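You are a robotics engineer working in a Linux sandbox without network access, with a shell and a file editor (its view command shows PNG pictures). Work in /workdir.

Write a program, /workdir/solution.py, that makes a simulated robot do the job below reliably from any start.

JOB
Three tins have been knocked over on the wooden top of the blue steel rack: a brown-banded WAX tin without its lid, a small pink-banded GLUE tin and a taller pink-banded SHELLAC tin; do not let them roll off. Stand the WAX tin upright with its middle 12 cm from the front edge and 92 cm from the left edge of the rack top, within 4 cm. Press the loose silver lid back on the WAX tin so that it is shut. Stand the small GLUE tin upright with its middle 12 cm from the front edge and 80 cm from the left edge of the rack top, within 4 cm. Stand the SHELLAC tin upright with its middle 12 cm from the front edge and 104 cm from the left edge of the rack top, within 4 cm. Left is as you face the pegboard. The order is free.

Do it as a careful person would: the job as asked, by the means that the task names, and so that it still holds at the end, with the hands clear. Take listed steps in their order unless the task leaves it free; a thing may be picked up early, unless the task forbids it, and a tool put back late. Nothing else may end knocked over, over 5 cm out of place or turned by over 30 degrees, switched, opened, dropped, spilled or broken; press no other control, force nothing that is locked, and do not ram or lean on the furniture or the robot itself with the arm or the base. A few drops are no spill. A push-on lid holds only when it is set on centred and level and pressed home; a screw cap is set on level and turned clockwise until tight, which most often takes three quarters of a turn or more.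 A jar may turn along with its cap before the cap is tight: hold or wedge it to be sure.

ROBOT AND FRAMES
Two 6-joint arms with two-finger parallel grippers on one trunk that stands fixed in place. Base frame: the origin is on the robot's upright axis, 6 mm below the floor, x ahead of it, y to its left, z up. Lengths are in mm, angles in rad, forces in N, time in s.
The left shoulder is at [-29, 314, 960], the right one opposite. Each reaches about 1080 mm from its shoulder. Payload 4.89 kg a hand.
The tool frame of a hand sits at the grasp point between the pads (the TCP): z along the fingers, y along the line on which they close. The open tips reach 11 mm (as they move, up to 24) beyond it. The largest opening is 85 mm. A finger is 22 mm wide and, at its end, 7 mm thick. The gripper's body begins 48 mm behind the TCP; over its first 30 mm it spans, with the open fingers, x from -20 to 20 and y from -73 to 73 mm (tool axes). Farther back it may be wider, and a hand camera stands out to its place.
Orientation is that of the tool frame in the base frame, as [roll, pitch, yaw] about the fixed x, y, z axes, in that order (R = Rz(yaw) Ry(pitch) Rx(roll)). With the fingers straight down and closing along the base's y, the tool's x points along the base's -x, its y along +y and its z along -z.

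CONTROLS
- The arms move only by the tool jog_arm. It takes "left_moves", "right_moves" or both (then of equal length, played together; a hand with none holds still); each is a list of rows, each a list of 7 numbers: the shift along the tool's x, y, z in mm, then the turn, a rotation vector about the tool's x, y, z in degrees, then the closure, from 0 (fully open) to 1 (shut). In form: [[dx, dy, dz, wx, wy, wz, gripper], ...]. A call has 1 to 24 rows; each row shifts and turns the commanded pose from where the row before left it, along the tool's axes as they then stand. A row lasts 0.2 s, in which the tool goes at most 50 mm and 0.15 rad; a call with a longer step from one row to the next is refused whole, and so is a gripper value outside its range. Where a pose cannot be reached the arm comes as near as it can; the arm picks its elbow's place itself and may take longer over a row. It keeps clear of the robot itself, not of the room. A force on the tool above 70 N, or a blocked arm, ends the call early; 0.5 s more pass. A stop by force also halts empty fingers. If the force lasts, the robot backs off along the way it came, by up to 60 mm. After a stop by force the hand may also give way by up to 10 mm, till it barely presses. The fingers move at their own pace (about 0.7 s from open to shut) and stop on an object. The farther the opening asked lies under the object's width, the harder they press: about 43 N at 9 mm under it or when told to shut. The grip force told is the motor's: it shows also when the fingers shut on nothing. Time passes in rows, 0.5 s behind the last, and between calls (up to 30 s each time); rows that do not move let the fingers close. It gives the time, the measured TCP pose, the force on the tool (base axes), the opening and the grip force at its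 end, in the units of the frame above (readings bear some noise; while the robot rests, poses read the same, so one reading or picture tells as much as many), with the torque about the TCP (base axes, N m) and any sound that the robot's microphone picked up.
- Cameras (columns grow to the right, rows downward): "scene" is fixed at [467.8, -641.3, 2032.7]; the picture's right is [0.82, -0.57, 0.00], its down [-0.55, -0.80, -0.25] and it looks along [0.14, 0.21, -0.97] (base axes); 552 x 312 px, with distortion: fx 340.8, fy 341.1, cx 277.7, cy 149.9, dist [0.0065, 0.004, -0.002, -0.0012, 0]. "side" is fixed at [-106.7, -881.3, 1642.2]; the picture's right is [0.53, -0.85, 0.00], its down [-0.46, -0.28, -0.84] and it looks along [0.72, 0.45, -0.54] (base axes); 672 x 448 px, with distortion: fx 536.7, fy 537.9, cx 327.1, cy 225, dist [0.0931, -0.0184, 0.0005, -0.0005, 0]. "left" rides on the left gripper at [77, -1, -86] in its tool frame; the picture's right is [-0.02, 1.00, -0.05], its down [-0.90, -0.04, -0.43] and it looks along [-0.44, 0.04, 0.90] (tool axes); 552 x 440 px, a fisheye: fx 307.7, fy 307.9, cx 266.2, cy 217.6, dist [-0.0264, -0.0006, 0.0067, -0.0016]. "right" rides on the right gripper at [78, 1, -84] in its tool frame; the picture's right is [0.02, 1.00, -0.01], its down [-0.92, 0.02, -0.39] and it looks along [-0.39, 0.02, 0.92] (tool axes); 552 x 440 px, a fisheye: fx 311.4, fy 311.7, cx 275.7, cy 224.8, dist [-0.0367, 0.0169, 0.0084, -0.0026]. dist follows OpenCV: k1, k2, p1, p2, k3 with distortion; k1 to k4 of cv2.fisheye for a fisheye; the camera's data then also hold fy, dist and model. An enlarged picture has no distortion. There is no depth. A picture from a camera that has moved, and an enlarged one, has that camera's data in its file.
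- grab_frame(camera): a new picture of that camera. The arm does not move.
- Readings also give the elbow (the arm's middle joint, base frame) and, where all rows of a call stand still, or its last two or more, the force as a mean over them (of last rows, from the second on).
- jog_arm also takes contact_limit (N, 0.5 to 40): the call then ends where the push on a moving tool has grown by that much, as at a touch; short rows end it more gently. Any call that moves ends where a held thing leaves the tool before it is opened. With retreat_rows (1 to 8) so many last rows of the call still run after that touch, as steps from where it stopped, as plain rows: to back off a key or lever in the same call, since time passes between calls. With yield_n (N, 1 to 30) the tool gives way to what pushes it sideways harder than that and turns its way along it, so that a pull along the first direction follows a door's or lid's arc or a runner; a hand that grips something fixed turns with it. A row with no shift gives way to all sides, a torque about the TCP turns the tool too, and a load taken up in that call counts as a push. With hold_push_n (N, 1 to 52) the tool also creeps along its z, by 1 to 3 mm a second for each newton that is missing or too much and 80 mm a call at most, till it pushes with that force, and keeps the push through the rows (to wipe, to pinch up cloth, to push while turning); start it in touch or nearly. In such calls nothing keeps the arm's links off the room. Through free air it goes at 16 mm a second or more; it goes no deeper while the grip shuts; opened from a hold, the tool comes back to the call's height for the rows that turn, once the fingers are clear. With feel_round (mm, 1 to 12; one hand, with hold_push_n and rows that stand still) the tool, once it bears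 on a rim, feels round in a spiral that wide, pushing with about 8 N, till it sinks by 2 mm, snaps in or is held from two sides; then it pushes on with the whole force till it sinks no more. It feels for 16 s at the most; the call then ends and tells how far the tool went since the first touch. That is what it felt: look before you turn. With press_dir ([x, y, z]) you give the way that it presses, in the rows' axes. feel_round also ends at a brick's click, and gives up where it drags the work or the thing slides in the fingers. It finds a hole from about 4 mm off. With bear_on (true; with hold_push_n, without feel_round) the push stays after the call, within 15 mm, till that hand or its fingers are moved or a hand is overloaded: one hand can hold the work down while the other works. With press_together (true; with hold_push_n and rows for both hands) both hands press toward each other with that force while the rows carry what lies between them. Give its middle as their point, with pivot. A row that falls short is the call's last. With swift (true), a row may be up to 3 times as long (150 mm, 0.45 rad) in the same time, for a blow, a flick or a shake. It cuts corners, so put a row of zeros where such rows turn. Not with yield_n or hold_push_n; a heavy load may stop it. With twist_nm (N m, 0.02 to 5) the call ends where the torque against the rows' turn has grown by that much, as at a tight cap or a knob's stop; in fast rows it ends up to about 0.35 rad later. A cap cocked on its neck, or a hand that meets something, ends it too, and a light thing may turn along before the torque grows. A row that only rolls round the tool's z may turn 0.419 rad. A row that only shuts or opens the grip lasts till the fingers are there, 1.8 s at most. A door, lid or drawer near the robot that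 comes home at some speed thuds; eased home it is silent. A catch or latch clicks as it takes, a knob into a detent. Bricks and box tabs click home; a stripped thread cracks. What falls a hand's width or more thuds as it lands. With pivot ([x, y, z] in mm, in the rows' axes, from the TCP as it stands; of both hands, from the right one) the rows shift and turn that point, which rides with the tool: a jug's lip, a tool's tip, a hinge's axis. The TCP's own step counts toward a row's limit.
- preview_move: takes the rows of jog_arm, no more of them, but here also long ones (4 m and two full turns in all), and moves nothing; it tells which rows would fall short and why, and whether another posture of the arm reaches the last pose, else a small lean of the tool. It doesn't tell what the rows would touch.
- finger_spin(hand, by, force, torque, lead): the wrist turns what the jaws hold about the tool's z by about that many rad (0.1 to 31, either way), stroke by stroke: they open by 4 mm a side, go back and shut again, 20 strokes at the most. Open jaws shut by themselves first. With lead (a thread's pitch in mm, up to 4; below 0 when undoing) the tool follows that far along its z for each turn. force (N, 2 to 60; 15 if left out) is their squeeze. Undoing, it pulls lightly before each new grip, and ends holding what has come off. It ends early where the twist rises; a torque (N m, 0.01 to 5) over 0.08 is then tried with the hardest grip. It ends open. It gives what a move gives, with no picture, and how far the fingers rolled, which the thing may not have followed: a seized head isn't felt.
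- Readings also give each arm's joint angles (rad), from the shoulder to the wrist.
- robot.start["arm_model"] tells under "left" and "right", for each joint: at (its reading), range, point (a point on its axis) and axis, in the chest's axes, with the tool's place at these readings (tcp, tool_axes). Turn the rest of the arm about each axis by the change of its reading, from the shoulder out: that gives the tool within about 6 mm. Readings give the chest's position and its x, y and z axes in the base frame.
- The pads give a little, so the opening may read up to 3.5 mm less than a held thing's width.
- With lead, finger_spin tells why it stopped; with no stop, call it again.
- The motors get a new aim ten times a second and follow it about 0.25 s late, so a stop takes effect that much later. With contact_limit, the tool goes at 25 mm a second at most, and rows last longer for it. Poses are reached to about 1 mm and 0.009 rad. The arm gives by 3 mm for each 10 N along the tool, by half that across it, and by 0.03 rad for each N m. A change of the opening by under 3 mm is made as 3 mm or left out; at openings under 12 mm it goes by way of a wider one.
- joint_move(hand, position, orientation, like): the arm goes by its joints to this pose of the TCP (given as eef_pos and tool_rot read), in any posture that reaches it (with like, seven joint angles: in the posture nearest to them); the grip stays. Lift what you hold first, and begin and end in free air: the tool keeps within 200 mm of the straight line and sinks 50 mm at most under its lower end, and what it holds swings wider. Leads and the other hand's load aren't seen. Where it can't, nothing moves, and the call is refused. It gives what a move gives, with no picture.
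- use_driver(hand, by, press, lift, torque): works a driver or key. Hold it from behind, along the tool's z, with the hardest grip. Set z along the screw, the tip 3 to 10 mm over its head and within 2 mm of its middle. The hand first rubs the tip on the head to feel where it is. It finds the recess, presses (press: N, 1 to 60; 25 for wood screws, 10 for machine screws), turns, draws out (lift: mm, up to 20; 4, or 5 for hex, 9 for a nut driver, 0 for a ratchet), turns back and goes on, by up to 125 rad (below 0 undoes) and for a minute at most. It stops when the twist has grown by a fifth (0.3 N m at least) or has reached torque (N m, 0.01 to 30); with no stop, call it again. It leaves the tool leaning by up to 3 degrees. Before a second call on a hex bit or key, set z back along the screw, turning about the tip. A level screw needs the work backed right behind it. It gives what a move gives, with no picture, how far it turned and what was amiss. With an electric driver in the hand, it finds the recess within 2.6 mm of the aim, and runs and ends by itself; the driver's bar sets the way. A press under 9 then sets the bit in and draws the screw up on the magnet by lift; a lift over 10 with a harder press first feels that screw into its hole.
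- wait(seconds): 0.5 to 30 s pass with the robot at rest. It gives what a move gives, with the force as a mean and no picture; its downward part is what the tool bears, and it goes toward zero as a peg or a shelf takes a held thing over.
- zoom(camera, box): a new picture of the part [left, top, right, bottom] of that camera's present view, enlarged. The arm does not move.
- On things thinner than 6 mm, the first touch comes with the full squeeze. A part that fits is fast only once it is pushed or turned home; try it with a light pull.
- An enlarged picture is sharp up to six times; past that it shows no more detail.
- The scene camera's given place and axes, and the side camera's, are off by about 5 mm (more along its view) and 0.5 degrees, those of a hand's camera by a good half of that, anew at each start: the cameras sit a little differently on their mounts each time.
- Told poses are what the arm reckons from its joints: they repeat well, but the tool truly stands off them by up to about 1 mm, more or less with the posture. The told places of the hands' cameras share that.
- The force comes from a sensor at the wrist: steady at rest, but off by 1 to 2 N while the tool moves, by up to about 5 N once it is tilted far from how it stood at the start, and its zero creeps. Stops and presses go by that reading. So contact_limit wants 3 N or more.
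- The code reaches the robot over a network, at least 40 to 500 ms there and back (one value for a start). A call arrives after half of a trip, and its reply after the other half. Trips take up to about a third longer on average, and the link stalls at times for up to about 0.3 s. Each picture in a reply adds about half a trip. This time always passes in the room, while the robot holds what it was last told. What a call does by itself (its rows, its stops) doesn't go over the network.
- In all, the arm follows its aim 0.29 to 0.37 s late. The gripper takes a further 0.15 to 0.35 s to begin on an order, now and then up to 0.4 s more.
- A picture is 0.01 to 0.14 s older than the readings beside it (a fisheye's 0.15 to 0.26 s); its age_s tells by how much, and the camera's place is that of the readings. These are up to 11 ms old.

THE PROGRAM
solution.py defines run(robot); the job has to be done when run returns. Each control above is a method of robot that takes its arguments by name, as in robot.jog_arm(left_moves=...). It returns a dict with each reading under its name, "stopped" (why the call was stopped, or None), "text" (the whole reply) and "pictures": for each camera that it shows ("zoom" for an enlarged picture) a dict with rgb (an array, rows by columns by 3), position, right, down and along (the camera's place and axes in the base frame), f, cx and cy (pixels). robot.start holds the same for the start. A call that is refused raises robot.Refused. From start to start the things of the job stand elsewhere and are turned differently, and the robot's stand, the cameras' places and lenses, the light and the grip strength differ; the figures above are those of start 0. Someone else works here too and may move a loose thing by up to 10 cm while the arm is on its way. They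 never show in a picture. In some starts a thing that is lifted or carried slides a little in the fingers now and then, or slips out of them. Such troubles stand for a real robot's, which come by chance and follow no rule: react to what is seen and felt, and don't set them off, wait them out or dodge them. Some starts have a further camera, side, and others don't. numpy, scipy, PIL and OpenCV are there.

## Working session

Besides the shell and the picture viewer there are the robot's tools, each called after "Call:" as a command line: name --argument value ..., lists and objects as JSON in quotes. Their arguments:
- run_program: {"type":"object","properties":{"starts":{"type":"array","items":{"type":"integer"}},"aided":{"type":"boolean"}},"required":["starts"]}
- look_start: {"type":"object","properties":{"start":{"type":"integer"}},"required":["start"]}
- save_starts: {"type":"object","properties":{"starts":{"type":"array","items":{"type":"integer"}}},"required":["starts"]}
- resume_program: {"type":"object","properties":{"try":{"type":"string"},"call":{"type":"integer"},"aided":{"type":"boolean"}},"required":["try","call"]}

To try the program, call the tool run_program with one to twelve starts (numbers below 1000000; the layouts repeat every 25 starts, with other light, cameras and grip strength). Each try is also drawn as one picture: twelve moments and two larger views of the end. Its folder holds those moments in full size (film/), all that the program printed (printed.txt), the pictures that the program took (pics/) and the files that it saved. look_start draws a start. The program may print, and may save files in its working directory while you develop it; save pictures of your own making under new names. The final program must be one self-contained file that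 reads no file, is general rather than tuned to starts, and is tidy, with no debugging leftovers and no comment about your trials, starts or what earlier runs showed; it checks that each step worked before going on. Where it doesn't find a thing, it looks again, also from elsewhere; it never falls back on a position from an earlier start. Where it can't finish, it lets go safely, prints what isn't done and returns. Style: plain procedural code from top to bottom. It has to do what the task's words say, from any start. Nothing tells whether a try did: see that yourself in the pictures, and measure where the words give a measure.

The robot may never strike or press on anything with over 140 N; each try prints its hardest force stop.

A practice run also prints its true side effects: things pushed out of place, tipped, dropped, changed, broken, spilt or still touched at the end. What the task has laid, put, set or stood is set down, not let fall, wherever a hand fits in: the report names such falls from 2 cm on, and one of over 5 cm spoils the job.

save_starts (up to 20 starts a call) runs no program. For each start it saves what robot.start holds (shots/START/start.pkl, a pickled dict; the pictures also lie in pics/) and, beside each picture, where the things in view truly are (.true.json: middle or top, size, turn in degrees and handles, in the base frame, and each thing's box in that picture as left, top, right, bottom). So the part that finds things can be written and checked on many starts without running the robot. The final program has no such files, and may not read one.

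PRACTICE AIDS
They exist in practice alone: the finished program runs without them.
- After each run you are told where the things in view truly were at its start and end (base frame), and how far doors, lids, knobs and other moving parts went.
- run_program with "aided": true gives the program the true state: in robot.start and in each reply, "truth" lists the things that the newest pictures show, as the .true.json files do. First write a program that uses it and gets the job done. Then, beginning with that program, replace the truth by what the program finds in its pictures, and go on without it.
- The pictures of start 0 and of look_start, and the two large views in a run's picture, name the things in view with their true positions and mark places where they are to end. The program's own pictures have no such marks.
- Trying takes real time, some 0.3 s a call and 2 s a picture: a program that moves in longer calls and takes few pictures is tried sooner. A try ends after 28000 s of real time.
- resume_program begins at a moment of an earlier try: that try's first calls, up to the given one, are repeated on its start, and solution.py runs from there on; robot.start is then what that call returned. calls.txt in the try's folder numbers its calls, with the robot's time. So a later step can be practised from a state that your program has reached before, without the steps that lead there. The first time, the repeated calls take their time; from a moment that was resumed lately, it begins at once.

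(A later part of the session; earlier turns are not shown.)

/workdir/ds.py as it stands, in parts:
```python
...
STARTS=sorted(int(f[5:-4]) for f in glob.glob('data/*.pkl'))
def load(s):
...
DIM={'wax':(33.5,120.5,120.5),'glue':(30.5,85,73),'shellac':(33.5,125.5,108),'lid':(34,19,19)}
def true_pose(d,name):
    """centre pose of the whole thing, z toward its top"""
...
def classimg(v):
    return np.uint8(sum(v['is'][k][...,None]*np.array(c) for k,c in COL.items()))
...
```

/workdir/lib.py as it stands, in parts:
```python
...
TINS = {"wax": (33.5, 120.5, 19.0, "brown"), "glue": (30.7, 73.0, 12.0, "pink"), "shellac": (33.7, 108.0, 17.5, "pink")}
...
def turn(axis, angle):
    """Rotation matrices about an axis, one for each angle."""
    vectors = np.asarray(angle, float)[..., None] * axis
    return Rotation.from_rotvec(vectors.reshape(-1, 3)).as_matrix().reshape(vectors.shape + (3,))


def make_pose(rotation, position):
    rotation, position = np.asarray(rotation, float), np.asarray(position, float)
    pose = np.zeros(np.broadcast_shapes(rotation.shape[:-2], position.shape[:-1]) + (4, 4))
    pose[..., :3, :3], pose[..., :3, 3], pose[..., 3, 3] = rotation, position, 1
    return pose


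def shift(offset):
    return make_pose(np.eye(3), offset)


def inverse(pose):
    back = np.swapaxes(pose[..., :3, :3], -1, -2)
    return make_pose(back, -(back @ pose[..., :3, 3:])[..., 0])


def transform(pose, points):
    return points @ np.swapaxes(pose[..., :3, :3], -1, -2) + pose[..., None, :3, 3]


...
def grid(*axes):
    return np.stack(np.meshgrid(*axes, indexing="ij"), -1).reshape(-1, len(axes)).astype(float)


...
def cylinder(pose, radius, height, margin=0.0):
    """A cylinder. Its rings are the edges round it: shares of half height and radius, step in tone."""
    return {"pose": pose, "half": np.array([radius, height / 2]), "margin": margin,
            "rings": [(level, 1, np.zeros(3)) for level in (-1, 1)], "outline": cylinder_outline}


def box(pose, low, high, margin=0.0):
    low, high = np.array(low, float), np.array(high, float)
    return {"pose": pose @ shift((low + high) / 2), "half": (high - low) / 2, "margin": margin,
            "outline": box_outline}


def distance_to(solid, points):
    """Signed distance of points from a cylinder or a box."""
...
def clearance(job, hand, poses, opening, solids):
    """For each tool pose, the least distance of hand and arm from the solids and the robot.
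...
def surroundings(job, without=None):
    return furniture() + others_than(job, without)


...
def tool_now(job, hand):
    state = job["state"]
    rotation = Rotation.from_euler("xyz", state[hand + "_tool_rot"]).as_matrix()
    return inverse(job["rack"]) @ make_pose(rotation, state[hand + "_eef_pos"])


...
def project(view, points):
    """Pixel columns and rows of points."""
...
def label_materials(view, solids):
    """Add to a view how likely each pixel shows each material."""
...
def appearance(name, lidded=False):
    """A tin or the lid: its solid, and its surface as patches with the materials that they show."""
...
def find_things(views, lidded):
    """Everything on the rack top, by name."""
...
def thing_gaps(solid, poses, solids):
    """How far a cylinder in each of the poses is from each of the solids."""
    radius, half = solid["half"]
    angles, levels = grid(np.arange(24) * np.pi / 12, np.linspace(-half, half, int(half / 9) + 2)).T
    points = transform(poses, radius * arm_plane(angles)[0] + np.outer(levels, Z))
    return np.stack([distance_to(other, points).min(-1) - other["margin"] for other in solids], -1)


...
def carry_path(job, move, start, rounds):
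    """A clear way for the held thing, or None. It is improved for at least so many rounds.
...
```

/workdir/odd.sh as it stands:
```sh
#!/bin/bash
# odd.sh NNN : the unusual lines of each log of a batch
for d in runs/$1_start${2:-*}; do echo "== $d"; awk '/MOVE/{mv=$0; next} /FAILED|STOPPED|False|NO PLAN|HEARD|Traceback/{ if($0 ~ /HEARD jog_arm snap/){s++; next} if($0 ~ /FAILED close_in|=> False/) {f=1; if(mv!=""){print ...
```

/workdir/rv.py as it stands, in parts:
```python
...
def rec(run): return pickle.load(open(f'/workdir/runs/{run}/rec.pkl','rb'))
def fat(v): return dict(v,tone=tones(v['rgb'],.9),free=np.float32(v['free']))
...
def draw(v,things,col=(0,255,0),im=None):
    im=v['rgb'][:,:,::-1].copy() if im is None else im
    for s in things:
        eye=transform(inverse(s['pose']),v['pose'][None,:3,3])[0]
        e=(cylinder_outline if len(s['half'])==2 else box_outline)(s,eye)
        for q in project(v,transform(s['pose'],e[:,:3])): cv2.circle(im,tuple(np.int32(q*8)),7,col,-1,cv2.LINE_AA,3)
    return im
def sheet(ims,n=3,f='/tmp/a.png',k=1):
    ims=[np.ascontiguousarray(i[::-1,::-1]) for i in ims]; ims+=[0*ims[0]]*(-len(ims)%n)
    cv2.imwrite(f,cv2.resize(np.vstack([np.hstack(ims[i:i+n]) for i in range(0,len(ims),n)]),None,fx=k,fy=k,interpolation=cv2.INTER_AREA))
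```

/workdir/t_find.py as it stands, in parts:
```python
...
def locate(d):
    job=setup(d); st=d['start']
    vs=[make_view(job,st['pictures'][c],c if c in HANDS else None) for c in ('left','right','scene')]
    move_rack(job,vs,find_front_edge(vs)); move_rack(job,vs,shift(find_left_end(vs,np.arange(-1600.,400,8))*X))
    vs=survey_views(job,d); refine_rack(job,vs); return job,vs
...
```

Call:
run_program --starts '[200,201,202,203,204,205,206,207,208,209,210,211]' --aided true

```text
start 200: the program ran to its end; ended at 278 s after 122 calls; force stops 0; side effects: none; picture: runs/020_start200/film.png
truly, at the start (base frame, mm): wax tin middle [715.0, -246.0, 969.0], turned -90.0 degrees; steel rack top top [730.0, -434.0, 821.0], turned -90.0 degrees; glue tin middle [630.0, -246.0, 945.0], turned -90.0 degrees; shellac tin middle [660.0, -822.0, 855.0], turned -94.0 degrees; glue tin lid middle [630.0, -246.0, 988.0], turned -90.0 degrees
truly, at the end (base frame, mm): wax tin middle [668.0, -507.0, 881.0], turned -122.0 degrees; steel rack top top [730.0, -434.0, 821.0], turned -90.0 degrees; glue tin middle [668.0, -389.0, 858.0], turned -95.0 degrees; shellac tin middle [669.0, -629.0, 875.0], turned -110.0 degrees
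sR gR wR lR surveys 2

start 201: the program ran to its end; ended at 269 s after 121 calls; force stops 0; side effects: none; picture: runs/020_start201/film.png
truly, at the start (base frame, mm): wax tin middle [692.0, -285.0, 958.0], turned -95.0 degrees; steel rack top top [692.0, -474.0, 808.0], turned -95.0 degrees; glue tin middle [607.0, -278.0, 934.0], turned -95.0 degrees; shellac tin middle [580.0, -986.0, 862.0], turned -95.0 degrees; glue tin lid middle [607.0, -278.0, 977.0], turned -95.0 degrees
truly, at the end (base frame, mm): wax tin middle [622.0, -543.0, 869.0], turned -129.0 degrees; steel rack top top [692.0, -474.0, 808.0], turned -95.0 degrees; glue tin middle [634.0, -425.0, 845.0], turned -103.0 degrees; shellac tin middle [615.0, -664.0, 862.0], turned -44.0 degrees
wR sR gR lR surveys 2

start 202: the program ran to its end; ended at 384 s after 166 calls; force stops 0; side effects: none; picture: runs/020_start202/film.png
truly, at the start (base frame, mm): wax tin middle [771.0, 309.0, 842.0], turned -118.0 degrees; steel rack top top [832.0, 233.0, 809.0], turned -45.0 degrees; glue tin middle [627.0, 294.0, 846.0], turned -45.0 degrees; shellac tin middle [995.0, -28.0, 863.0], turned -45.0 degrees; chalk paint tin lid middle [619.0, 596.0, 1136.0], turned -68.0 degrees; chalk paint tin lid middle [708.0, 508.0, 1136.0], turned 24.0 degrees
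truly, at the end (base frame, mm): wax tin middle [843.0, 141.0, 869.0], turned -27.0 degrees; steel rack top top [832.0, 233.0, 809.0], turned -45.0 degrees; glue tin middle [757.0, 225.0, 846.0], turned -121.0 degrees; shellac tin middle [926.0, 55.0, 863.0], turned -8.0 degrees; chalk paint tin lid middle [619.0, 596.0, 1136.0], turned -68.0 degrees; chalk paint tin lid middle [708.0, 508.0, 1136.0], turned 24.0 degrees; chalk paint tin middle [619.0, 596.0, 1073.0], turned -68.0 degrees
wL! sL gL wL lL surveys 3

start 203: the program ran to its end; ended at 282 s after 128 calls; force stops 0; side effects: none; picture: runs/020_start203/film.png
truly, at the start (base frame, mm): wax tin middle [620.0, 349.0, 971.0], turned -44.0 degrees; steel rack top top [791.0, 200.0, 819.0], turned -46.0 degrees; glue tin middle [555.0, 296.0, 947.0], turned 140.0 degrees; shellac tin middle [1053.0, -175.0, 873.0], turned -46.0 degrees; glue tin lid middle [555.0, 296.0, 990.0], turned 140.0 degrees; chalk paint tin lid middle [584.0, 573.0, 1145.0], turned -52.0 degrees; chalk paint tin lid middle [678.0, 489.0, 1145.0], turned -30.0 degrees; chalk paint tin middle [584.0, 573.0, 1082.0], turned -52.0 degrees; oil tin middle [801.0, 357.0, 1326.0], turned -67.0 degrees; chalk paint tin lid middle [749.0, 418.0, 1145.0], turned 27.0 degrees; chalk paint tin middle [678.0, 489.0, 1082.0], turned -30.0 degrees; oil tin lid middle [801.0, 357.0, 1379.0], turned -67.0 degrees
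truly, at the end (base frame, mm): wax tin middle [799.0, 106.0, 879.0], turned -62.0 degrees; steel rack top top [791.0, 200.0, 819.0], turned -46.0 degrees; glue tin middle [718.0, 190.0, 855.0], turned 131.0 degrees; shellac tin middle [884.0, 16.0, 873.0], turned 16.0 degrees; chalk paint tin lid middle [584.0, 573.0, 1145.0], turned -52.0 degrees; chalk paint tin lid middle [678.0, 489.0, 1145.0], turned -30.0 degrees; chalk paint tin middle [584.0, 573.0, 1082.0], turned -52.0 degrees; chalk paint tin middle [678.0, 489.0, 1082.0], turned -30.0 degrees; chalk paint tin lid middle [749.0, 418.0, 1145.0], turned 27.0 degrees
gR wR sR lR surveys 2

start 204: the program ran to its end; ended at 277 s after 122 calls; force stops 0; side effects: none; picture: runs/020_start204/film.png
truly, at the start (base frame, mm): wax tin middle [687.0, 344.0, 866.0], turned -43.0 degrees; steel rack top top [837.0, 228.0, 805.0], turned -43.0 degrees; glue tin middle [629.0, 282.0, 842.0], turned -43.0 degrees; shellac tin middle [996.0, -14.0, 859.0], turned -43.0 degrees; chalk paint tin lid middle [611.0, 595.0, 1132.0], turned 14.0 degrees; chalk paint tin lid middle [704.0, 514.0, 1132.0], turned -16.0 degrees
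truly, at the end (base frame, mm): wax tin middle [851.0, 137.0, 866.0], turned -57.0 degrees; steel rack top top [837.0, 228.0, 805.0], turned -43.0 degrees; glue tin middle [761.0, 217.0, 842.0], turned -49.0 degrees; shellac tin middle [939.0, 55.0, 859.0], turned -31.0 degrees; chalk paint tin lid middle [611.0, 595.0, 1132.0], turned 14.0 degrees; chalk paint tin lid middle [704.0, 514.0, 1132.0], turned -16.0 degrees; chalk paint tin middle [611.0, 595.0, 1069.0], turned 14.0 degrees
sR gR wR lR surveys 2

start 205: the program ran to its end; ended at 247 s after 120 calls; force stops 0; side effects: none; picture: runs/020_start205/film.png
truly, at the start (base frame, mm): wax tin middle [708.0, 357.0, 958.0], turned -49.0 degrees; steel rack top top [845.0, 234.0, 806.0], turned -43.0 degrees; glue tin middle [640.0, 294.0, 935.0], turned -66.0 degrees; shellac tin middle [1024.0, -28.0, 860.0], turned -43.0 degrees; chalk paint tin lid middle [632.0, 589.0, 1132.0], turned 47.0 degrees; chalk paint tin lid middle [700.0, 518.0, 1132.0], turned -56.0 degrees; chalk paint tin middle [632.0, 589.0, 1069.0], turned 47.0 degrees; chalk paint tin middle [700.0, 518.0, 1069.0], turned -56.0 degrees; chalk paint tin lid middle [781.0, 440.0, 1132.0], turned -8.0 degrees; glue tin lid middle [640.0, 294.0, 977.0], turned -66.0 degrees; chalk paint tin middle [781.0, 440.0, 1069.0], turned -8.0 degrees; oil tin middle [844.0, 390.0, 1313.0], turned -64.0 degrees; narrow paint brush middle [496.0, 777.0, 1296.0], turned -43.0 degrees; oil tin lid middle [844.0, 390.0, 1366.0], turned -64.0 degrees; chalk paint tin lid middle [864.0, 365.0, 1132.0], turned -64.0 degrees; wicks box middle [611.0, 386.0, 852.0], turned -49.0 degrees
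truly, at the end (base frame, mm): wax tin middle [860.0, 139.0, 866.0], turned -56.0 degrees; steel rack top top [845.0, 234.0, 806.0], turned -43.0 degrees; glue tin middle [772.0, 218.0, 842.0], turned -68.0 degrees; shellac tin middle [948.0, 56.0, 860.0], turned -42.0 degrees; chalk paint tin lid middle [632.0, 589.0, 1132.0], turned 47.0 degrees; chalk paint tin lid middle [700.0, 518.0, 1132.0], turned -56.0 degrees; chalk paint tin middle [632.0, 589.0, 1069.0], turned 47.0 degrees
gR wR sR lR surveys 2

start 206: the program ran to its end; ended at 272 s after 120 calls; force stops 0; side effects: none; picture: runs/020_start206/film.png
truly, at the start (base frame, mm): wax tin middle [704.0, -295.0, 969.0], turned -89.0 degrees; steel rack top top [700.0, -479.0, 815.0], turned -91.0 degrees; glue tin middle [623.0, -309.0, 946.0], turned 24.0 degrees; shellac tin middle [703.0, -822.0, 869.0], turned -91.0 degrees; glue tin lid middle [623.0, -309.0, 989.0], turned 24.0 degrees
truly, at the end (base frame, mm): wax tin middle [640.0, -552.0, 876.0], turned -134.0 degrees; steel rack top top [700.0, -479.0, 815.0], turned -91.0 degrees; glue tin middle [641.0, -433.0, 852.0], turned 29.0 degrees; shellac tin middle [637.0, -671.0, 869.0], turned -41.0 degrees
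gR wR sR lR surveys 2

start 207: the program ran to its end; ended at 264 s after 130 calls; force stops 0; side effects: none; picture: runs/020_start207/film.png
truly, at the start (base frame, mm): wax tin middle [719.0, -128.0, 963.0], turned -88.0 degrees; steel rack top top [757.0, -322.0, 817.0], turned -83.0 degrees; glue tin middle [634.0, -141.0, 940.0], turned -144.0 degrees; shellac tin middle [744.0, -833.0, 871.0], turned -83.0 degrees; glue tin lid middle [634.0, -141.0, 982.0], turned -144.0 degrees
truly, at the end (base frame, mm): wax tin middle [706.0, -406.0, 877.0], turned -126.0 degrees; steel rack top top [757.0, -322.0, 817.0], turned -83.0 degrees; glue tin middle [689.0, -286.0, 853.0], turned -152.0 degrees; shellac tin middle [717.0, -523.0, 871.0], turned -64.0 degrees
gR sR wR lR surveys 2

start 208: the program ran to its end; ended at 359 s after 157 calls; force stops 0; side effects: none; picture: runs/020_start208/film.png
truly, at the start (base frame, mm): wax tin middle [710.0, 250.0, 953.0], turned -51.0 degrees; steel rack top top [842.0, 114.0, 808.0], turned -51.0 degrees; glue tin middle [644.0, 196.0, 930.0], turned -51.0 degrees; shellac tin middle [1035.0, -235.0, 862.0], turned -51.0 degrees; chalk paint tin lid middle [682.0, 514.0, 1134.0], turned -19.0 degrees; chalk paint tin lid middle [756.0, 419.0, 1134.0], turned -58.0 degrees; glue tin lid middle [644.0, 196.0, 972.0], turned -51.0 degrees; chalk paint tin middle [682.0, 514.0, 1071.0], turned -19.0 degrees; chalk paint tin middle [756.0, 419.0, 1071.0], turned -58.0 degrees; chalk paint tin lid middle [823.0, 330.0, 1134.0], turned 15.0 degrees; chalk paint tin middle [823.0, 330.0, 1071.0], turned 15.0 degrees; oil tin middle [872.0, 280.0, 1315.0], turned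 -100.0 degrees; narrow paint brush middle [573.0, 701.0, 1298.0], turned -51.0 degrees; oil tin lid middle [872.0, 280.0, 1368.0], turned -100.0 degrees; chalk paint tin lid middle [890.0, 251.0, 1134.0], turned -59.0 degrees
truly, at the end (base frame, mm): wax tin middle [844.0, 15.0, 868.0], turned -63.0 degrees; steel rack top top [842.0, 114.0, 808.0], turned -51.0 degrees; glue tin middle [769.0, 110.0, 844.0], turned -56.0 degrees; shellac tin middle [921.0, -75.0, 862.0], turned -25.0 degrees; chalk paint tin lid middle [682.0, 514.0, 1134.0], turned -19.0 degrees; chalk paint tin middle [682.0, 514.0, 1071.0], turned -19.0 degrees; chalk paint tin lid middle [756.0, 419.0, 1134.0], turned -58.0 degrees
truly, parts that move: white pail bail turns from 0 (shut) to 236 (open) degrees: -0 at the start, -0 to -0 on the way, -0 at the end
wR! gR sR wR lR surveys 3

start 209: the program ran to its end; ended at 344 s after 159 calls; force stops 0; side effects: none; picture: runs/020_start209/film.png
truly, at the start (base frame, mm): wax tin middle [713.0, 243.0, 966.0], turned -37.0 degrees; steel rack top top [841.0, 57.0, 820.0], turned -52.0 degrees; glue tin middle [667.0, 174.0, 942.0], turned -35.0 degrees; shellac tin middle [1070.0, -350.0, 874.0], turned -52.0 degrees; glue tin lid middle [667.0, 174.0, 985.0], turned -35.0 degrees
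truly, at the end (base frame, mm): wax tin middle [838.0, -37.0, 880.0], turned -105.0 degrees; steel rack top top [841.0, 57.0, 820.0], turned -52.0 degrees; glue tin middle [763.0, 60.0, 857.0], turned -40.0 degrees; shellac tin middle [912.0, -131.0, 874.0], turned -29.0 degrees; chalk paint tin lid middle [686.0, 451.0, 1146.0], turned 40.0 degrees; narrow paint brush middle [582.0, 649.0, 1311.0], turned -52.0 degrees; chalk paint tin middle [686.0, 451.0, 1084.0], turned 40.0 degrees; chalk paint tin lid middle [761.0, 367.0, 1146.0], turned 9.0 degrees
gR! sR wR! wR lR surveys 4

start 210: the program ran to its end; ended at 271 s after 133 calls; force stops 0; side effects: none; picture: runs/020_start210/film.png
truly, at the start (base frame, mm): wax tin middle [647.0, 358.0, 964.0], turned -47.0 degrees; steel rack top top [797.0, 222.0, 817.0], turned -45.0 degrees; glue tin middle [592.0, 308.0, 941.0], turned 175.0 degrees; shellac tin middle [1054.0, -135.0, 871.0], turned -45.0 degrees; glue tin lid middle [592.0, 308.0, 983.0], turned 175.0 degrees; chalk paint tin lid middle [678.0, 515.0, 1144.0], turned -35.0 degrees; chalk paint tin lid middle [580.0, 596.0, 1144.0], turned -44.0 degrees; chalk paint tin lid middle [756.0, 438.0, 1144.0], turned 26.0 degrees; chalk paint tin middle [678.0, 515.0, 1081.0], turned -35.0 degrees; chalk paint tin middle [580.0, 596.0, 1081.0], turned -44.0 degrees; oil tin middle [803.0, 378.0, 1325.0], turned -66.0 degrees; chalk paint tin middle [756.0, 438.0, 1081.0], turned 26.0 degrees; oil tin lid middle [803.0, 378.0, 1378.0], turned -66.0 degrees; chalk paint tin lid middle [834.0, 365.0, 1144.0], turned -33.0 degrees; wicks box middle [558.0, 388.0, 861.0], turned -47.0 degrees; chalk paint tin middle [834.0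, 365.0, 1081.0], turned -33.0 degrees
truly, at the end (base frame, mm): wax tin middle [809.0, 128.0, 878.0], turned -58.0 degrees; steel rack top top [797.0, 222.0, 817.0], turned -45.0 degrees; glue tin middle [721.0, 211.0, 854.0], turned 165.0 degrees; shellac tin middle [892.0, 40.0, 871.0], turned 29.0 degrees; chalk paint tin lid middle [580.0, 596.0, 1144.0], turned -44.0 degrees; chalk paint tin lid middle [678.0, 515.0, 1144.0], turned -35.0 degrees; chalk paint tin middle [580.0, 596.0, 1081.0], turned -44.0 degrees; chalk paint tin middle [678.0, 515.0, 1081.0], turned -35.0 degrees; chalk paint tin lid middle [756.0, 438.0, 1144.0], turned 26.0 degrees
truly, parts that move: white pail bail turns from 0 (shut) to 236 (open) degrees: -0 at the start, -0 to -0 on the way, -0 at the end
gR wR sR lL surveys 2

start 211: the program ran to its end; ended at 285 s after 130 calls; force stops 0; side effects: none; picture: runs/020_start211/film.png
truly, at the start (base frame, mm): wax tin middle [711.0, 266.0, 961.0], turned -50.0 degrees; steel rack top top [844.0, 131.0, 813.0], turned -50.0 degrees; glue tin middle [646.0, 211.0, 938.0], turned -50.0 degrees; shellac tin middle [1029.0, -291.0, 847.0], turned -113.0 degrees; glue tin lid middle [646.0, 211.0, 980.0], turned -50.0 degrees; chalk paint tin lid middle [679.0, 507.0, 1139.0], turned 32.0 degrees; chalk paint tin lid middle [745.0, 437.0, 1139.0], turned 31.0 degrees; chalk paint tin middle [679.0, 507.0, 1077.0], turned 32.0 degrees; chalk paint tin lid middle [806.0, 349.0, 1139.0], turned -6.0 degrees; chalk paint tin middle [745.0, 437.0, 1077.0], turned 31.0 degrees; chalk paint tin middle [806.0, 349.0, 1077.0], turned -6.0 degrees; wicks box middle [608.0, 301.0, 857.0], turned -44.0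 degrees
truly, at the end (base frame, mm): wax tin middle [844.0, 35.0, 873.0], turned -63.0 degrees; steel rack top top [844.0, 131.0, 813.0], turned -50.0 degrees; glue tin middle [766.0, 126.0, 850.0], turned -62.0 degrees; shellac tin middle [921.0, -56.0, 867.0], turned 136.0 degrees; chalk paint tin lid middle [679.0, 507.0, 1139.0], turned 32.0 degrees; chalk paint tin middle [679.0, 507.0, 1077.0], turned 32.0 degrees; chalk paint tin lid middle [745.0, 437.0, 1139.0], turned 31.0 degrees; narrow paint brush middle [566.0, 714.0, 1304.0], turned -50.0 degrees
truly, parts that move: white pail bail turns from 0 (shut) to 236 (open) degrees: -0 at the start, -0 to -0 on the way, -0 at the end
gR wR sR lR surveys 2
```

```bash
cd /workdir && ./odd.sh 020 | sed 's/ c c c//'; grep -h "MOVE lid" runs/020*/log.txt | awk '{printf "%s:%s:%s ",$5,$7,$9}'
```

```text
== runs/020_start200
snaps 1 [259s #121] SURVEY shel[1042 119 63]0.90 wax[919 117 71]0.89 glue[801 117 43]0.87 cart[589 127 43]0.89 rack 0.95
== runs/020_start201
snaps 1 [252s #120] SURVEY shel[1040 116 66]0.86 wax[918 113 74]0.91 glue[800 115 46]0.84 cart[598 119 46]0.94 rack 0.94
== runs/020_start202
[25s #15] MOVE wax left cost 340 lean 105 z-8 85.0 [752 193 31]L16 -> [920 125 33]L-30
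[88s #32] in hand wax False 0.45 x16 [0. 0. 0.] 0.0° err [ 18.5 -21.8 27.2] tilt 90.0/90
[97s #37] confirm wax False 0.42 moved [0. 0. 0.] err [ 17.3 -23.4 26.3] tilt 90.0/90
[124s #51] SURVEY shel[1149 108 65]0.85 wax[903 147 33]L-270.88 glue[658 79 44]0.88 lid[856 48 9]0.98 cart[534 133 42]0.93 rack 0.91
snaps 1 [368s #165] SURVEY wax[921 122 71]0.91 shel[1041 120 64]0.88 glue[800 121 44]0.89 cart[533 132 42]0.89 rack 0.91
== runs/020_start203
snaps 1 [256s #127] SURVEY shel[1041 119 62]0.75 wax[918 119 72]0.69 glue[802 119 46]0.72 cart[538 111 45]0.89 rack 0.94
== runs/020_start204
snaps 1 [254s #121] SURVEY wax[922 122 71]0.85 glue[802 120 43]0.87 shel[1041 119 64]0.75 cart[519 157 41]0.91 rack 0.76
== runs/020_start205
snaps 1 [229s #119] SURVEY wax[921 119 74]0.88 shel[1041 117 67]0.81 glue[803 117 46]0.87 cart[570 132 46]0.85 rack 0.90
== runs/020_start206
snaps 1 [254s #119] SURVEY shel[1038 118 66]0.82 wax[920 119 74]0.86 glue[801 117 47]0.87 cart[578 120 47]0.83 rack 0.94
== runs/020_start207
snaps 1 [246s #129] SURVEY wax[925 121 69]0.90 shel[1043 117 63]0.86 glue[803 119 39]0.87 cart[562 130 40]0.87 rack 0.84
== runs/020_start208
[28s #15] MOVE wax right cost 42 lean 60 z8 85.0 [655 163 145] -> [920 120 60]
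[93s #40] SURVEY glue[654 79 126]0.89 wax[654 164 144]0.88 shel[1236 109 62]0.84 lid[851 48 6]0.98 cart[607 151 41]0.79 rack 0.87
snaps 1 [342s #156] SURVEY wax[921 118 69]0.83 shel[1040 121 62]0.79 glue[800 120 42]0.78 cart[607 149 41]0.79 rack 0.87
== runs/020_start209
[24s #15] MOVE glue right cost 41 lean 60 z6 85.0 [649 115 127] -> [800 120 42]
[71s #31] in hand glue False 0.09 x16 [0. 0. 0.] 0.0° err [ 0.1 0.3 -17.6] tilt 0.2/8
[76s #32] FAILED lower
[106s #49] SURVEY shel[1311 110 63]0.90 glue[797 120 44]0.87 wax[796 214 31]L40.86 lid[855 48 9]0.93 cart[537 124 41]0.94 rack 0.93
[159s #71] MOVE wax right cost 296 lean 45 z30 85.0 [796 214 31]L4 -> [920 120 60]
[188s #86] SURVEY shel[1040 119 64]0.89 glue[797 119 45]0.90 wax[796 213 33]L40.90 lid[855 47 10]0.90 cart[538 123 42]0.96 rack 0.93
snaps 1 [327s #158] SURVEY shel[1040 119 65]0.91 wax[921 119 73]0.91 glue[798 119 45]0.86 cart[538 125 42]0.96 rack 0.93
== runs/020_start210
snaps 1 [254s #132] SURVEY wax[921 122 69]0.86 shel[1041 119 60]0.81 glue[799 119 41]0.84 cart[558 129 41]0.83 rack 0.90
== runs/020_start211
snaps 1 [266s #129] SURVEY wax[922 116 72]0.91 shel[1040 118 64]0.91 glue[802 115 45]0.88 c cart[566 108 44]0.91 rack 0.94
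right:74:0 right:65:0 left:96:15 right:89:15 right:115:30 right:119:30 right:64:0 right:84:0 right:104:15 right:93:15 left:116:15 right:91:15 
```

```bash
cd /workdir && export OMP_NUM_THREADS=1 OPENBLAS_NUM_THREADS=1; for s in 202 208 209; do echo == $s; sed -n '1,/=> False/p' runs/020_start$s/log.txt | sed 's/  */ /g' | cut -c1-170; done; sed -n '/#71\] MOVE/,/=> False/p' runs/020_start209/log.txt; sed -n '/#86\] MOVE/,/=> /p' runs/020_start209/log.txt; python - <<'EOF'
from rv import *
ims=[]
for run in('020_start202','020_start209'):
    R=rec(run)
    c=R['confirm'][2]; ims.append(draw(c['view'],c['job']['things'].values()))
    c=R['inhand'][0]; m=c['move']; s=dict(c['job']['things'][m['name']],pose=tool_now(c['job'],m['hand'])@inverse(m['hold'])); ims.append(draw(c['view'],[s]))
    c=R['confirm'][3]; ims.append(draw(c['view'],c['job']['things'].values()))
sheet(ims,3,k=.8)
R=rec('020_start211')
for S in R['surveys']: print([(n,np.int32(s['pose'][:3,3]),np.int32(s['half']),round(s['match'],2)) for n,s in S['things'].items() if 'cand' in n])
EOF
```

```text
== 202
[25s #15] SURVEY shel[1150 109 64]0.81 wax[752 193 31]L160.87 glue[658 79 44]0.91 lid[856 48 8]0.94 c c c cart[533 133 41]0.90 rack 0.91
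[25s #15] MOVE wax left cost 340 lean 105 z-8 85.0 [752 193 31]L16 -> [920 125 33]L-30
[71s #23] confirm wax True 0.97 moved [1. 0. 2.9] err [ 2.4 0.9 -1.2] tilt 90.0/90
[74s #25] confirm wax True 0.98 moved [-0.2 -0.3 0.4] err [ 2.2 0.6 -0.8] tilt 90.0/90
[76s #27] confirm wax True 1.00 moved [-0.2 0.1 0. ] err [ 2. 0.8 -0.7] tilt 90.0/90
[83s #30] shut 66.8 33.3 [0.7, -0.4, 0.6]
[88s #32] in hand wax False 0.45 x16 [0. 0. 0.] 0.0° err [ 18.5 -21.8 27.2] tilt 90.0/90
[91s #33] lowered -0.1 of 39.6 61.5
[97s #37] confirm wax False 0.42 moved [0. 0. 0.] err [ 17.3 -23.4 26.3] tilt 90.0/90
[97s #37] => False
== 208
[28s #15] SURVEY shel[1236 109 61]0.81 wax[655 163 145]0.81 lid[851 48 6]0.87 c c c cart[610 164 46]0.37 rack 0.87
[28s #15] MOVE wax right cost 42 lean 60 z8 85.0 [655 163 145] -> [920 120 60]
[59s #22] confirm wax True 0.94 moved [-1.7 1.1 -0.9] err [-1.1 0.9 0.3] tilt 0.0/0
[66s #26] FAILED close_in
[66s #26] => False
== 209
[24s #15] SURVEY shel[1310 108 64]0.84 glue[649 115 127]0.86 wax[622 195 146]0.80 lid[856 47 10]0.87 c c c cart[529 124 41]0.88 rack 0.93
[24s #15] MOVE glue right cost 41 lean 60 z6 85.0 [649 115 127] -> [800 120 42]
[57s #22] confirm glue True 0.93 moved [-2. 2.3 -0. ] err [-0.7 1.2 -1.3] tilt 0.0/0
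[59s #24] confirm glue True 0.95 moved [ 0.3 -0.4 0.7] err [-0.4 0.8 -0.6] tilt 0.0/0
[61s #26] confirm glue True 0.98 moved [ 0.1 -0.3 -0. ] err [-0.3 0.5 -0.6] tilt 0.0/0
[68s #29] shut 59.7 34.4 [-0.3, -2.0, -0.7]
[71s #31] in hand glue False 0.09 x16 [0. 0. 0.] 0.0° err [ 0.1 0.3 -17.6] tilt 0.2/8
[76s #32] FAILED lower
[76s #32] lowered 34.1 of 34.0 59.2
[82s #35] => False
[159s #71] MOVE wax right cost 296 lean 45 z30 85.0 [796 214  31]L4 -> [920 120  60]
[159s #71]   FAILED close_in
[159s #71]   => False
[188s #86] MOVE wax right cost 245 lean 45 z30 85.0 [796 213  33]L4 -> [920 120  60]
[216s #93]   confirm wax True 0.99 moved [-1.4  2.6 -0.5] err [-0.   1.  -2.5] tilt 90.0/90
[218s #95]   confirm wax True 0.92 moved [ 0.4 -0.1  0.7] err [ 0.3  0.8 -1.8] tilt 90.0/90
[220s #97]   confirm wax True 0.95 moved [ 0.4 -0.2  0.1] err [ 0.7  0.6 -1.7] tilt 90.0/90
[226s #100]   shut 66.7 34.7 [0.9, -1.6, -1.2]
[233s #103]   in hand wax True 0.80 x1 [-0.4 -0.   0.5] 0.2° err [ 0.8 -0.5  1.1] tilt 0.4/1
[238s #105]   lowered 24.0 of 35.9 66.7
[244s #109]   confirm wax True 0.86 moved [ 1.2  1.4 -1.7] err [ 2.2  1.2 -0.6] tilt 0.0/0
[244s #109]   => True
[('candle 0', array([1438,  229,   64], dtype=int32), array([45, 64], dtype=int32), np.float64(0.53)), ('candle 1', array([1411,  118,   47], dtype=int32), array([39, 47], dtype=int32), np.float64(0.92)), ('candle 2', array([1507,  244,   55], dtype=int32), array([38, 55], dtype=int32), np.float64(0.9)), ('candle 3', array([1410,  229,   70], dtype=int32), array([35, 70], dtype=int32), np.float64(0.89))]
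[('candle 0', array([1437,  221,   64], dtype=int32), array([44, 64], dtype=int32), np.float64(0.46)), ('candle 1', array([1410,  118,   47], dtype=int32), array([40, 47], dtype=int32), np.float64(0.96)), ('candle 2', array([1505,  239,   56], dtype=int32), array([36, 56], dtype=int32), np.float64(0.97)), ('candle 3', array([1409,  228,   69], dtype=int32), array([35, 69], dtype=int32), np.float64(0.96))]
```

View /tmp/a.png

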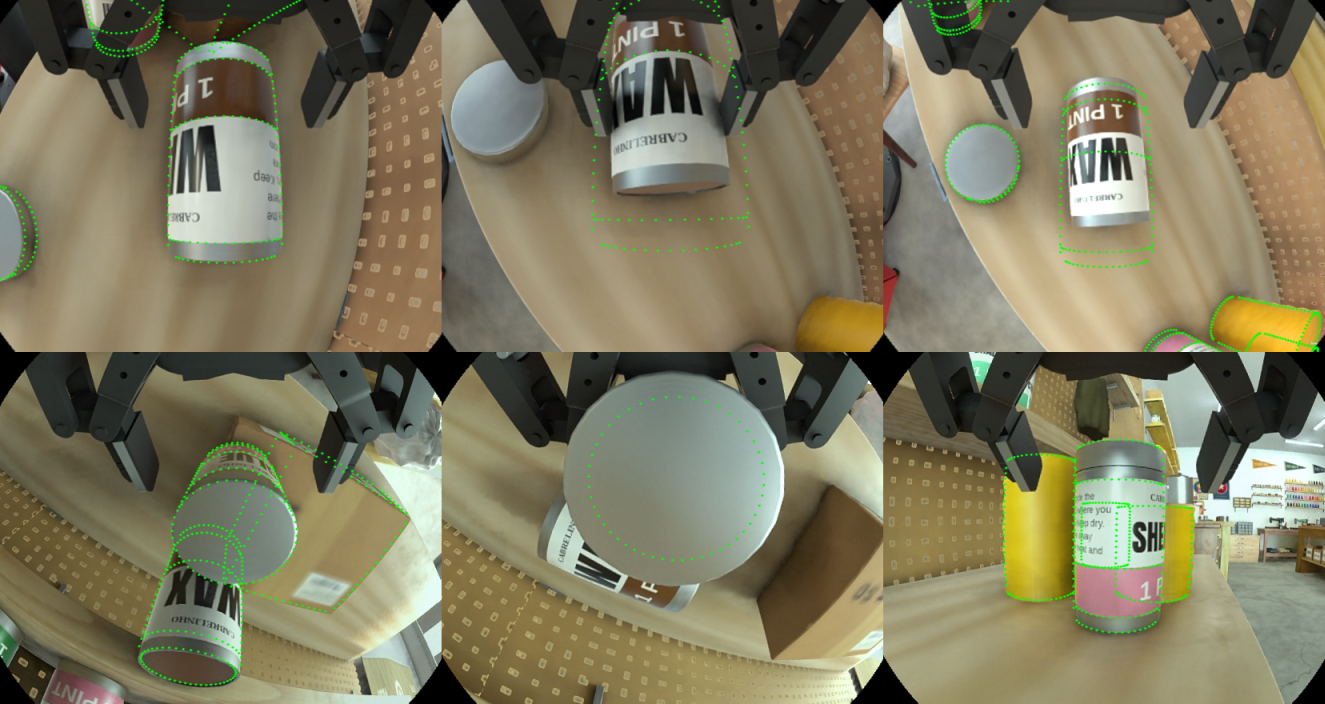

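```bash
cd /workdir && export OMP_NUM_THREADS=1 OPENBLAS_NUM_THREADS=1; ls runs/020_start209 runs/020_start209/film | head -40 | tr '\n' ' '; sed -n 27,33p runs/020_start209/calls.txt | cut -c1-300; python - <<'EOF'
from rv import *
R=rec('020_start209')
c=R['confirm'][2]; job=c['job']; m=R['inhand'][0]['move']
for v in (c['view'],R['inhand'][0]['view']):
    for t in v['truth']:
        if 'centre' in t and any(k in t['name'] for k in('wax','glue','wicks')): print(t['name'],transform(inverse(job['rack']),np.array([t['centre']],float))[0],t.get('tilt'),t.get('size'),t.get('turn',t.get('yaw')))
    print()
print(job['things']['carton']['pose'],job['things']['carton']['half'])
job['state']=dict(job['state'])
P=carry_path(job,m,job['things']['glue']['pose'],12)
so=surroundings(job,'glue'); names=['top','below','peg','sh','sh2']+[k for k in job['things'] if k!='glue']
G=thing_gaps(job['things']['glue'],P,so); H=clearance(job,'right',P@m['hold'],61,[job['things']['wax']])[0]
for p,g,h in list(zip(P,G,H))[::3]: print(p[:3,3],g[names.index('carton')].round(),g[names.index('wax')].round(),h.round())
EOF
```

```text
runs/020_start209: calls.txt film film.png log.txt pics printed.txt rec.pkl solution.py  runs/020_start209/film: 00_0s.png 01_18s.png 02_50s.png 03_68s.png 04_88s.png 05_106s.png 06_135s.png 07_168s.png 08_221s.png 09_266s.png 10_296s.png 11_344s.png 27 62.2 s jog_arm
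28 65.2 s jog_arm
29 67.8 s jog_arm
30 71.3 s jog_arm
31 71.3 s grab_frame
32 76.1 s jog_arm
33 78.1 s jog_arm
wax tin [622.2 195.8 147.2] 0 [67.0, 67.0, 120.0] -37.0
glue tin [647.8 117.  123.2] 0 [61.0, 61.0, 73.0] -35.0
glue tin lid [647.8 117.  166.2] 0 [62.0, 62.0, 12.0] -35.0
wicks box [553.6 131.5  44.2] 0 [208.0, 163.0, 85.0] -37.0
wax tin lid [855.   50.1  11.2] 0 [68.0, 68.0, 19.0] -52.0

wax tin [795.1 214.7  35.2] 90 [67.0, 67.0, 120.0] -139.0
glue tin [799.1 119.8  78.2] 8 [61.0, 61.0, 73.0] -37.0
glue tin lid [803.2 115.3 121.2] 8 [62.0, 62.0, 12.0] -37.0
wax tin lid [855.   50.1  11.2] 0 [68.0, 68.0, 19.0] -52.0
wicks box [537.8 126.1  44.2] 0 [208.0, 163.0, 85.0] -39.0

[[  0.3   1.    0.  529.9]
 [ -1.    0.3   0.  124. ]
 [  0.    0.    1.   41.3]
 [  0.    0.    0.    1. ]] [81.7 78.7 41.3]
[647.5 117.8 128.6] 3.0 18.0 24.0
[659.1 118.8 122.9] 12.0 21.0 32.0
[669.5 121.1 114.7] 23.0 24.0 40.0
[679.9 123.4 106.6] 33.0 28.0 43.0
[690.2 125.7  98.5] 44.0 33.0 44.0
[700.6 128.1  90.3] 55.0 39.0 46.0
[711.  130.4  82.2] 65.0 46.0 49.0
[723.3 126.8  78.6] 76.0 58.0 60.0
[735.7 123.   75.1] 87.0 70.0 71.0
[748.1 119.2  71.7] 98.0 83.0 71.0
[760.5 115.5  68.3] 109.0 95.0 71.0
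[773.6 117.   68.1] 122.0 106.0 71.0
[786.8 118.5  67.8] 135.0 117.0 71.0
[800.  120.   67.5] 148.0 129.0 71.0
```

```bash
cd /workdir && export OMP_NUM_THREADS=1 OPENBLAS_NUM_THREADS=1; cat ds.py t_find.py; python - <<'EOF'
from ds import *
for s in STARTS:
    d=load(s); t=d['T']['wicks box']; print(s,t['size'],np.round(np.array(t['size'])/t['size'][0],3)[1:],np.int32(t['c']),round(t['ryaw']),end=' | ')
EOF
```

```text
import pickle,glob,numpy as np
from lib import *
STARTS=sorted(int(f[5:-4]) for f in glob.glob('data/*.pkl'))
def load(s):
    d=pickle.load(open(f'data/{s}.pkl','rb')); rack=d['rack']; T={}
    yaw0=np.degrees(np.arctan2(rack[1,0],rack[0,0]))
    for tl in [d['start']['truth']]+[v[3] for v in d['views']]:
        for t in tl:
            if 'centre' in t:
                t=dict(t); t['c']=transform(inverse(rack),np.array([t['centre']]))[0]
                if 'yaw' in t: t['ryaw']=t['yaw']-yaw0
                if t['c'][2]<200 and t['c'][2]>0: T[t['name']+(str(t['size'][2]) if 'candle' in t['name'] else '')]=t
    d['T']=T
    return d
DIM={'wax':(33.5,120.5,120.5),'glue':(30.5,85,73),'shellac':(33.5,125.5,108),'lid':(34,19,19)}
def true_pose(d,name):
    """centre pose of the whole thing, z toward its top"""
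    T=d['T']; t=T['wax tin lid' if name=='lid' else name+' tin']; r,H,Hb=DIM[name]
    if t['tilt']<10: ax=Z
    else:
        a=np.radians(t['ryaw']); c=[np.array([np.cos(a+k*np.pi/2),np.sin(a+k*np.pi/2),0]) for k in range(4)]
        hint=T[name+' tin lid']['c']-t['c'] if name!='wax' and name+' tin lid' in T else (X if name!='shellac' else -X)
        ax=max(c,key=lambda v:v@hint)
    return make_pose(frame(ax,np.array([.3,.5,.1])),t['c']+ax*(H-Hb)/2)
def state_of(h,Tb,st):
    st=dict(st); st[h+'_eef_pos']=Tb[:3,3]; st[h+'_tool_rot']=Rotation.from_matrix(Tb[:3,:3]).as_euler('xyz'); return st
def setup(d,cal=True):
    st=d['start']; job=dict(state=st,rack=np.eye(4),opening={h:85. for h in HANDS},things={})
    job['told']={h:inverse(tool_now(job,h))@camera_pose(st['pictures'][h]) for h in HANDS}
    job['mount']={h:find_mount(job,h,st['pictures'][h]) for h in HANDS} if cal else job['told']
    return job
def survey_views(job,d):
    vs=[]
    for h,p,tool,_ in d['views']:
        job['state']=state_of(h,d['rack']@tool,d['start']); vs.append(make_view(job,p,h))
    return vs
COL=dict(wood=(150,190,215),metal=(110,110,110),paper=(255,255,255),pink=(200,0,255),brown=(0,30,120),carton=(0,160,0),yellow=(0,240,240),blue=(255,60,0))
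def classimg(v):
    return np.uint8(sum(v['is'][k][...,None]*np.array(c) for k,c in COL.items()))
np.set_printoptions(suppress=True,linewidth=200)
def cached(s,label=True):
    d=load(s); rack,vs=pickle.load(open(f'/tmp/views{s}.pkl','rb'))
    for v in vs:
        v['tone']=tones(v['rgb'],.9)
        if label: label_materials(v,[])
    M=inverse(rack)@d['rack']; t=d['T']['wicks box']; h=np.array(t['size'])/2
    th={n:dict(appearance(n)[0],pose=M@true_pose(d,n)) for n in DIM}
    th['carton']=box(M@make_pose(turn(Z,np.radians(t['ryaw'])),t['c']),-h,h,2)
    return d,vs,th
from ds import *
import time,sys
def locate(d):
    job=setup(d); st=d['start']
    vs=[make_view(job,st['pictures'][c],c if c in HANDS else None) for c in ('left','right','scene')]
    move_rack(job,vs,find_front_edge(vs)); move_rack(job,vs,shift(find_left_end(vs,np.arange(-1600.,400,8))*X))
    vs=survey_views(job,d); refine_rack(job,vs); return job,vs
def draw(v,things):
    im=v['rgb'][:,:,::-1].copy()
    for n,s in things.items():
        eye=transform(inverse(s['pose']),v['pose'][None,:3,3])[0]
        e=(cylinder_outline if len(s['half'])==2 else box_outline)(s,eye)
        for q in project(v,transform(s['pose'],e[:,:3])): cv2.circle(im,tuple(np.int32(q*8)),6,(0,255,0),-1,cv2.LINE_AA,3)
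    return im[::-1,::-1]
if __name__=='__main__':
  for s in [int(a) for a in sys.argv[1:]] or STARTS:
    d=load(s); job,vs=locate(d); t0=time.time(); th=find_things(vs,False); M=inverse(d['rack'])@job['rack']
    job['things']=th; job['state']=d['start']; pickle.dump(job,open(f'/tmp/job{s}.pkl','wb'))
    o=f"{s:2d} {time.time()-t0:.0f}s "
    for n in DIM:
        if n not in th: o+=f'{n} MISSING '; continue
        P=M@th[n]['pose']; Q=true_pose(d,n); e=(P-Q)[:3,3]
        o+=f"{n[0]} {np.hypot(*e[:2]):.1f},{e[2]:.1f},{np.degrees(np.arccos(min(1,P[:3,2]@Q[:3,2]))):.0f}° {th[n]['share']:.2f}/{th[n]['match']:.2f} | "
    c=th.get('carton'); t=d['T']['wicks box']
    for c in ([c] if c else []): P=M@c['pose']; o+=f"box {c['score']:.2f} {np.linalg.norm(P[:3,3]-t['c']):.0f} {np.int32(2*c['half']-t['size'])} {np.degrees(np.arctan2(P[1,0],P[0,0]))-t['ryaw']:.0f}° "
    cs=[v for k,v in th.items() if 'candle' in k]; o+=f'n{len(cs)}'
    for k,t in d['T'].items():
        if 'candle' in k:
            c=min(cs,key=lambda c:np.linalg.norm((M@c['pose'])[:3,3]-t['c'])); o+=f" {np.linalg.norm((M@c['pose'])[:3,3]-t['c']):.0f}"
    print(o,flush=True)
0 [201.0, 173.0, 88.0] [0.861 0.438] [589 128  44] -8 | 1 [188.0, 156.0, 89.0] [0.83  0.473] [598 120  45] -16 | 2 [202.0, 151.0, 84.0] [0.748 0.416] [531 131  42] -24 | 3 [208.0, 156.0, 92.0] [0.75  0.442] [537 112  46] 2 | 4 [185.0, 163.0, 85.0] [0.881 0.459] [515 152  43] 10 | 5 [213.0, 159.0, 92.0] [0.746 0.432] [570 131  46] -6 | 6 [212.0, 171.0, 94.0] [0.807 0.443] [576 122  47] 2 | 7 [211.0, 173.0, 86.0] [0.82  0.408] [560 128  43] -5 | 8 [188.0, 161.0, 85.0] [0.856 0.452] [609 148  42] -10 | 9 [208.0, 163.0, 85.0] [0.784 0.409] [551 128  43] 15 | 10 [212.0, 149.0, 87.0] [0.703 0.41 ] [558 128  44] -2 | 11 [205.0, 154.0, 88.0]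 [0.751 0.429] [563 108  44] 6 | 12 [213.0, 157.0, 86.0] [0.737 0.404] [541 128  43] 8 | 13 [186.0, 162.0, 85.0] [0.871 0.457] [548 121  42] -2 | 14 [185.0, 162.0, 95.0] [0.876 0.514] [542 120  48] -3 | 15 [194.0, 151.0, 92.0] [0.778 0.474] [534 136  46] -11 | 16 [203.0, 163.0, 85.0] [0.803 0.419] [516 137  43] -3 | 17 [210.0, 155.0, 97.0] [0.738 0.462] [553 127  48] 0 | 18 [199.0, 149.0, 84.0] [0.749 0.422] [589 143  42] 25 | 19 [186.0, 161.0, 93.0] [0.866 0.5  ] [543 157  47] -2 | 21 [198.0, 150.0, 89.0] [0.758 0.449] [516 120  44] -13 | 22 [207.0, 156.0, 97.0] [0.754 0.469] [535 132  49] 2 | 23 [210.0, 167.0, 93.0] [0.795 0.443] [527 115  47] 10 | 24 [212.0, 159.0, 84.0] [0.75  0.396] [532 115  42] -8 | 45 [210.0, 158.0, 90.0] [0.752 0.429] [559 104  45] 0 | 
```

```bash
cd /workdir && export OMP_NUM_THREADS=1 OPENBLAS_NUM_THREADS=1; mkdir -p sv; cat > mksv.py <<'EOF'
"""Collect surveys with truth into sv/*.pkl: views, lidded, true solids (in the job's rack frame)."""
import os,sys
from t_find import *
def truth_things(rack,tls,lidded):
    T={}; yaw0=np.degrees(np.arctan2(rack[1,0],rack[0,0]))
    for tl in tls:
        for t in tl:
            if 'centre' in t:
                t=dict(t); t['c']=transform(inverse(rack),np.array([t['centre']]))[0]
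                if 'yaw' in t: t['ryaw']=t['yaw']-yaw0
                if -10<t['c'][2]<200: T[t['name']+(str(t['size'][2]) if 'candle' in t['name'] else '')]=t
    th={}
    for n in DIM:
        if ('wax tin lid' if n=='lid' else n+' tin') in T and not(lidded and n=='lid'):
            th[n]=dict(appearance(n,lidded)[0],pose=true_pose({'T':T},n)@shift(9.5*Z*(lidded and n=='wax')))
    for k,t in T.items():
        h=np.array(t.get('size',[0,0,0]))/2
        if k=='wicks box': th['carton']=box(make_pose(turn(Z,np.radians(t['ryaw'])),t['c']),-h,h,2)
        if 'candle' in k: th[k]=cylinder(shift(t['c']),h[0],2*h[2])
    return th
slim=lambda v:dict({k:x for k,x in v.items() if k not in('tone','is','free','truth')},free=v['free']>.5)
for s in STARTS:
    f=f'sv/d{s:02d}.pkl'
    if not os.path.exists(f):
        d=load(s); job,vs=locate(d)
        pickle.dump(([slim(v) for v in vs],False,truth_things(job['rack'],[v[3] for v in d['views']],False)),open(f,'wb'))
for r in sorted(glob.glob('runs/0[1-9][0-9]_*/rec.pkl')):
    name=r.split('/')[1].replace('_start','_')
    if name<'011' or name[:3] in('013','014','017') or glob.glob(f'sv/{name}_*'): continue
    try: R=pickle.load(open(r,'rb'))
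    except Exception as e: print(r,e); continue
    for i,S in enumerate(R['surveys'][:3]):
        if S['views'][0].get('truth') and not S['job']['shut']:
            pickle.dump(([slim(v) for v in S['views']],S['job']['shut'],truth_things(S['job']['rack'],[v['truth'] for v in S['views']],S['job']['shut'])),open(f'sv/{name}_{i}.pkl','wb'))
EOF
python mksv.py; ls sv | wc -l
cat > t_sv.py <<'EOF'
from rv import *
from multiprocessing import Pool
def get(n):
    vs,lidded,T=pickle.load(open(f'sv/{n}.pkl','rb')); return [fat(v) for v in vs],lidded,T
def out(a,b): return distance_to(b,transform(a['pose'],grid(*[(-1,1)]*3)*a['half'])*[1,1,0]+40*Z).max()
ALL=sorted(f[3:-4] for f in glob.glob('sv/*.pkl'))
def one(n):
    vs,lidded,T=get(n); th=find_things(vs,lidded); o=''
    pickle.dump(th,open(f'/tmp/th_{n}.pkl','wb'))
    for k in (*TINS,'lid'):
        if k not in T: continue
        if k not in th: o+=f'{k} MISSING '; continue
        e=np.linalg.norm((th[k]['pose']-T[k]['pose'])[:3,3]); a=np.degrees(np.arccos(min(1,abs(th[k]['pose'][:3,2]@T[k]['pose'][:3,2]))))
        if e>8 or a>6 or th[k]['match']<.65: o+=f"{k} {e:.0f}mm {a:.0f}° m{th[k]['match']:.2f} "
    cs=[v for k,v in th.items() if 'candle' in k]; ts=[v for k,v in T.items() if 'candle' in k]
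    e=max(min([np.linalg.norm((c['pose']-t['pose'])[:3,3]) for c in cs]+[999]) for t in ts)
    if len(cs)!=3 or e>15: o+=f'candles {len(cs)} {e:.0f} '
    a=b=99
    if 'carton' in th: a,b=out(T['carton'],th['carton']),out(th['carton'],T['carton'])
    if max(a,b)>10: o+=f"box out {a:.0f} in {b:.0f} m{th.get('carton',{}).get('match',0):.2f}"
    return o and n+' '+o,a,b
if __name__=='__main__':
    R=Pool(2).map(one,sys.argv[1:] or ALL,1); print('\n'.join(r[0] for r in R if r[0])); print(len(R),np.mean([r[1:] for r in R],0))
EOF
time python t_sv.py
```

```text
85
012_102_1 box out 11 in 14 m0.54
012_119_2 candles 4 1 
020_203_0 shellac 4mm 0° m0.64 
020_207_0 candles 4 5 
020_208_0 glue MISSING box out 48 in 31 m0.37
020_209_0 box out 51 in 2 m0.88
020_211_0 candles 4 4 
d11 candles 4 2 
85 [4.6 2.4]
real	9m3.091s
user	16m6.943s
sys	1m30.606s
```

```bash
cd /workdir && export OMP_NUM_THREADS=1 OPENBLAS_NUM_THREADS=1; python - <<'EOF'
from t_sv import *
from ds import classimg
ims=[]
for n in('020_208_0','020_209_0'):
    vs,l,T=get(n); th=pickle.load(open(f'/tmp/th_{n}.pkl','rb'))
    for v in vs[1:3]:
        label_materials(v,[])
        c=np.int32(project(v,T['carton']['pose'][:3,3])); x=np.clip(c[0]-130,0,552-260); y=np.clip(c[1]-130,0,440-260)
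        ims+=[draw(v,[T['carton']],(0,0,255),draw(v,[th['carton']]))[y:y+260,x:x+260],classimg(v)[y:y+260,x:x+260]]
sheet(ims,4,k=1.3)
EOF
```

```text
(no output)
```

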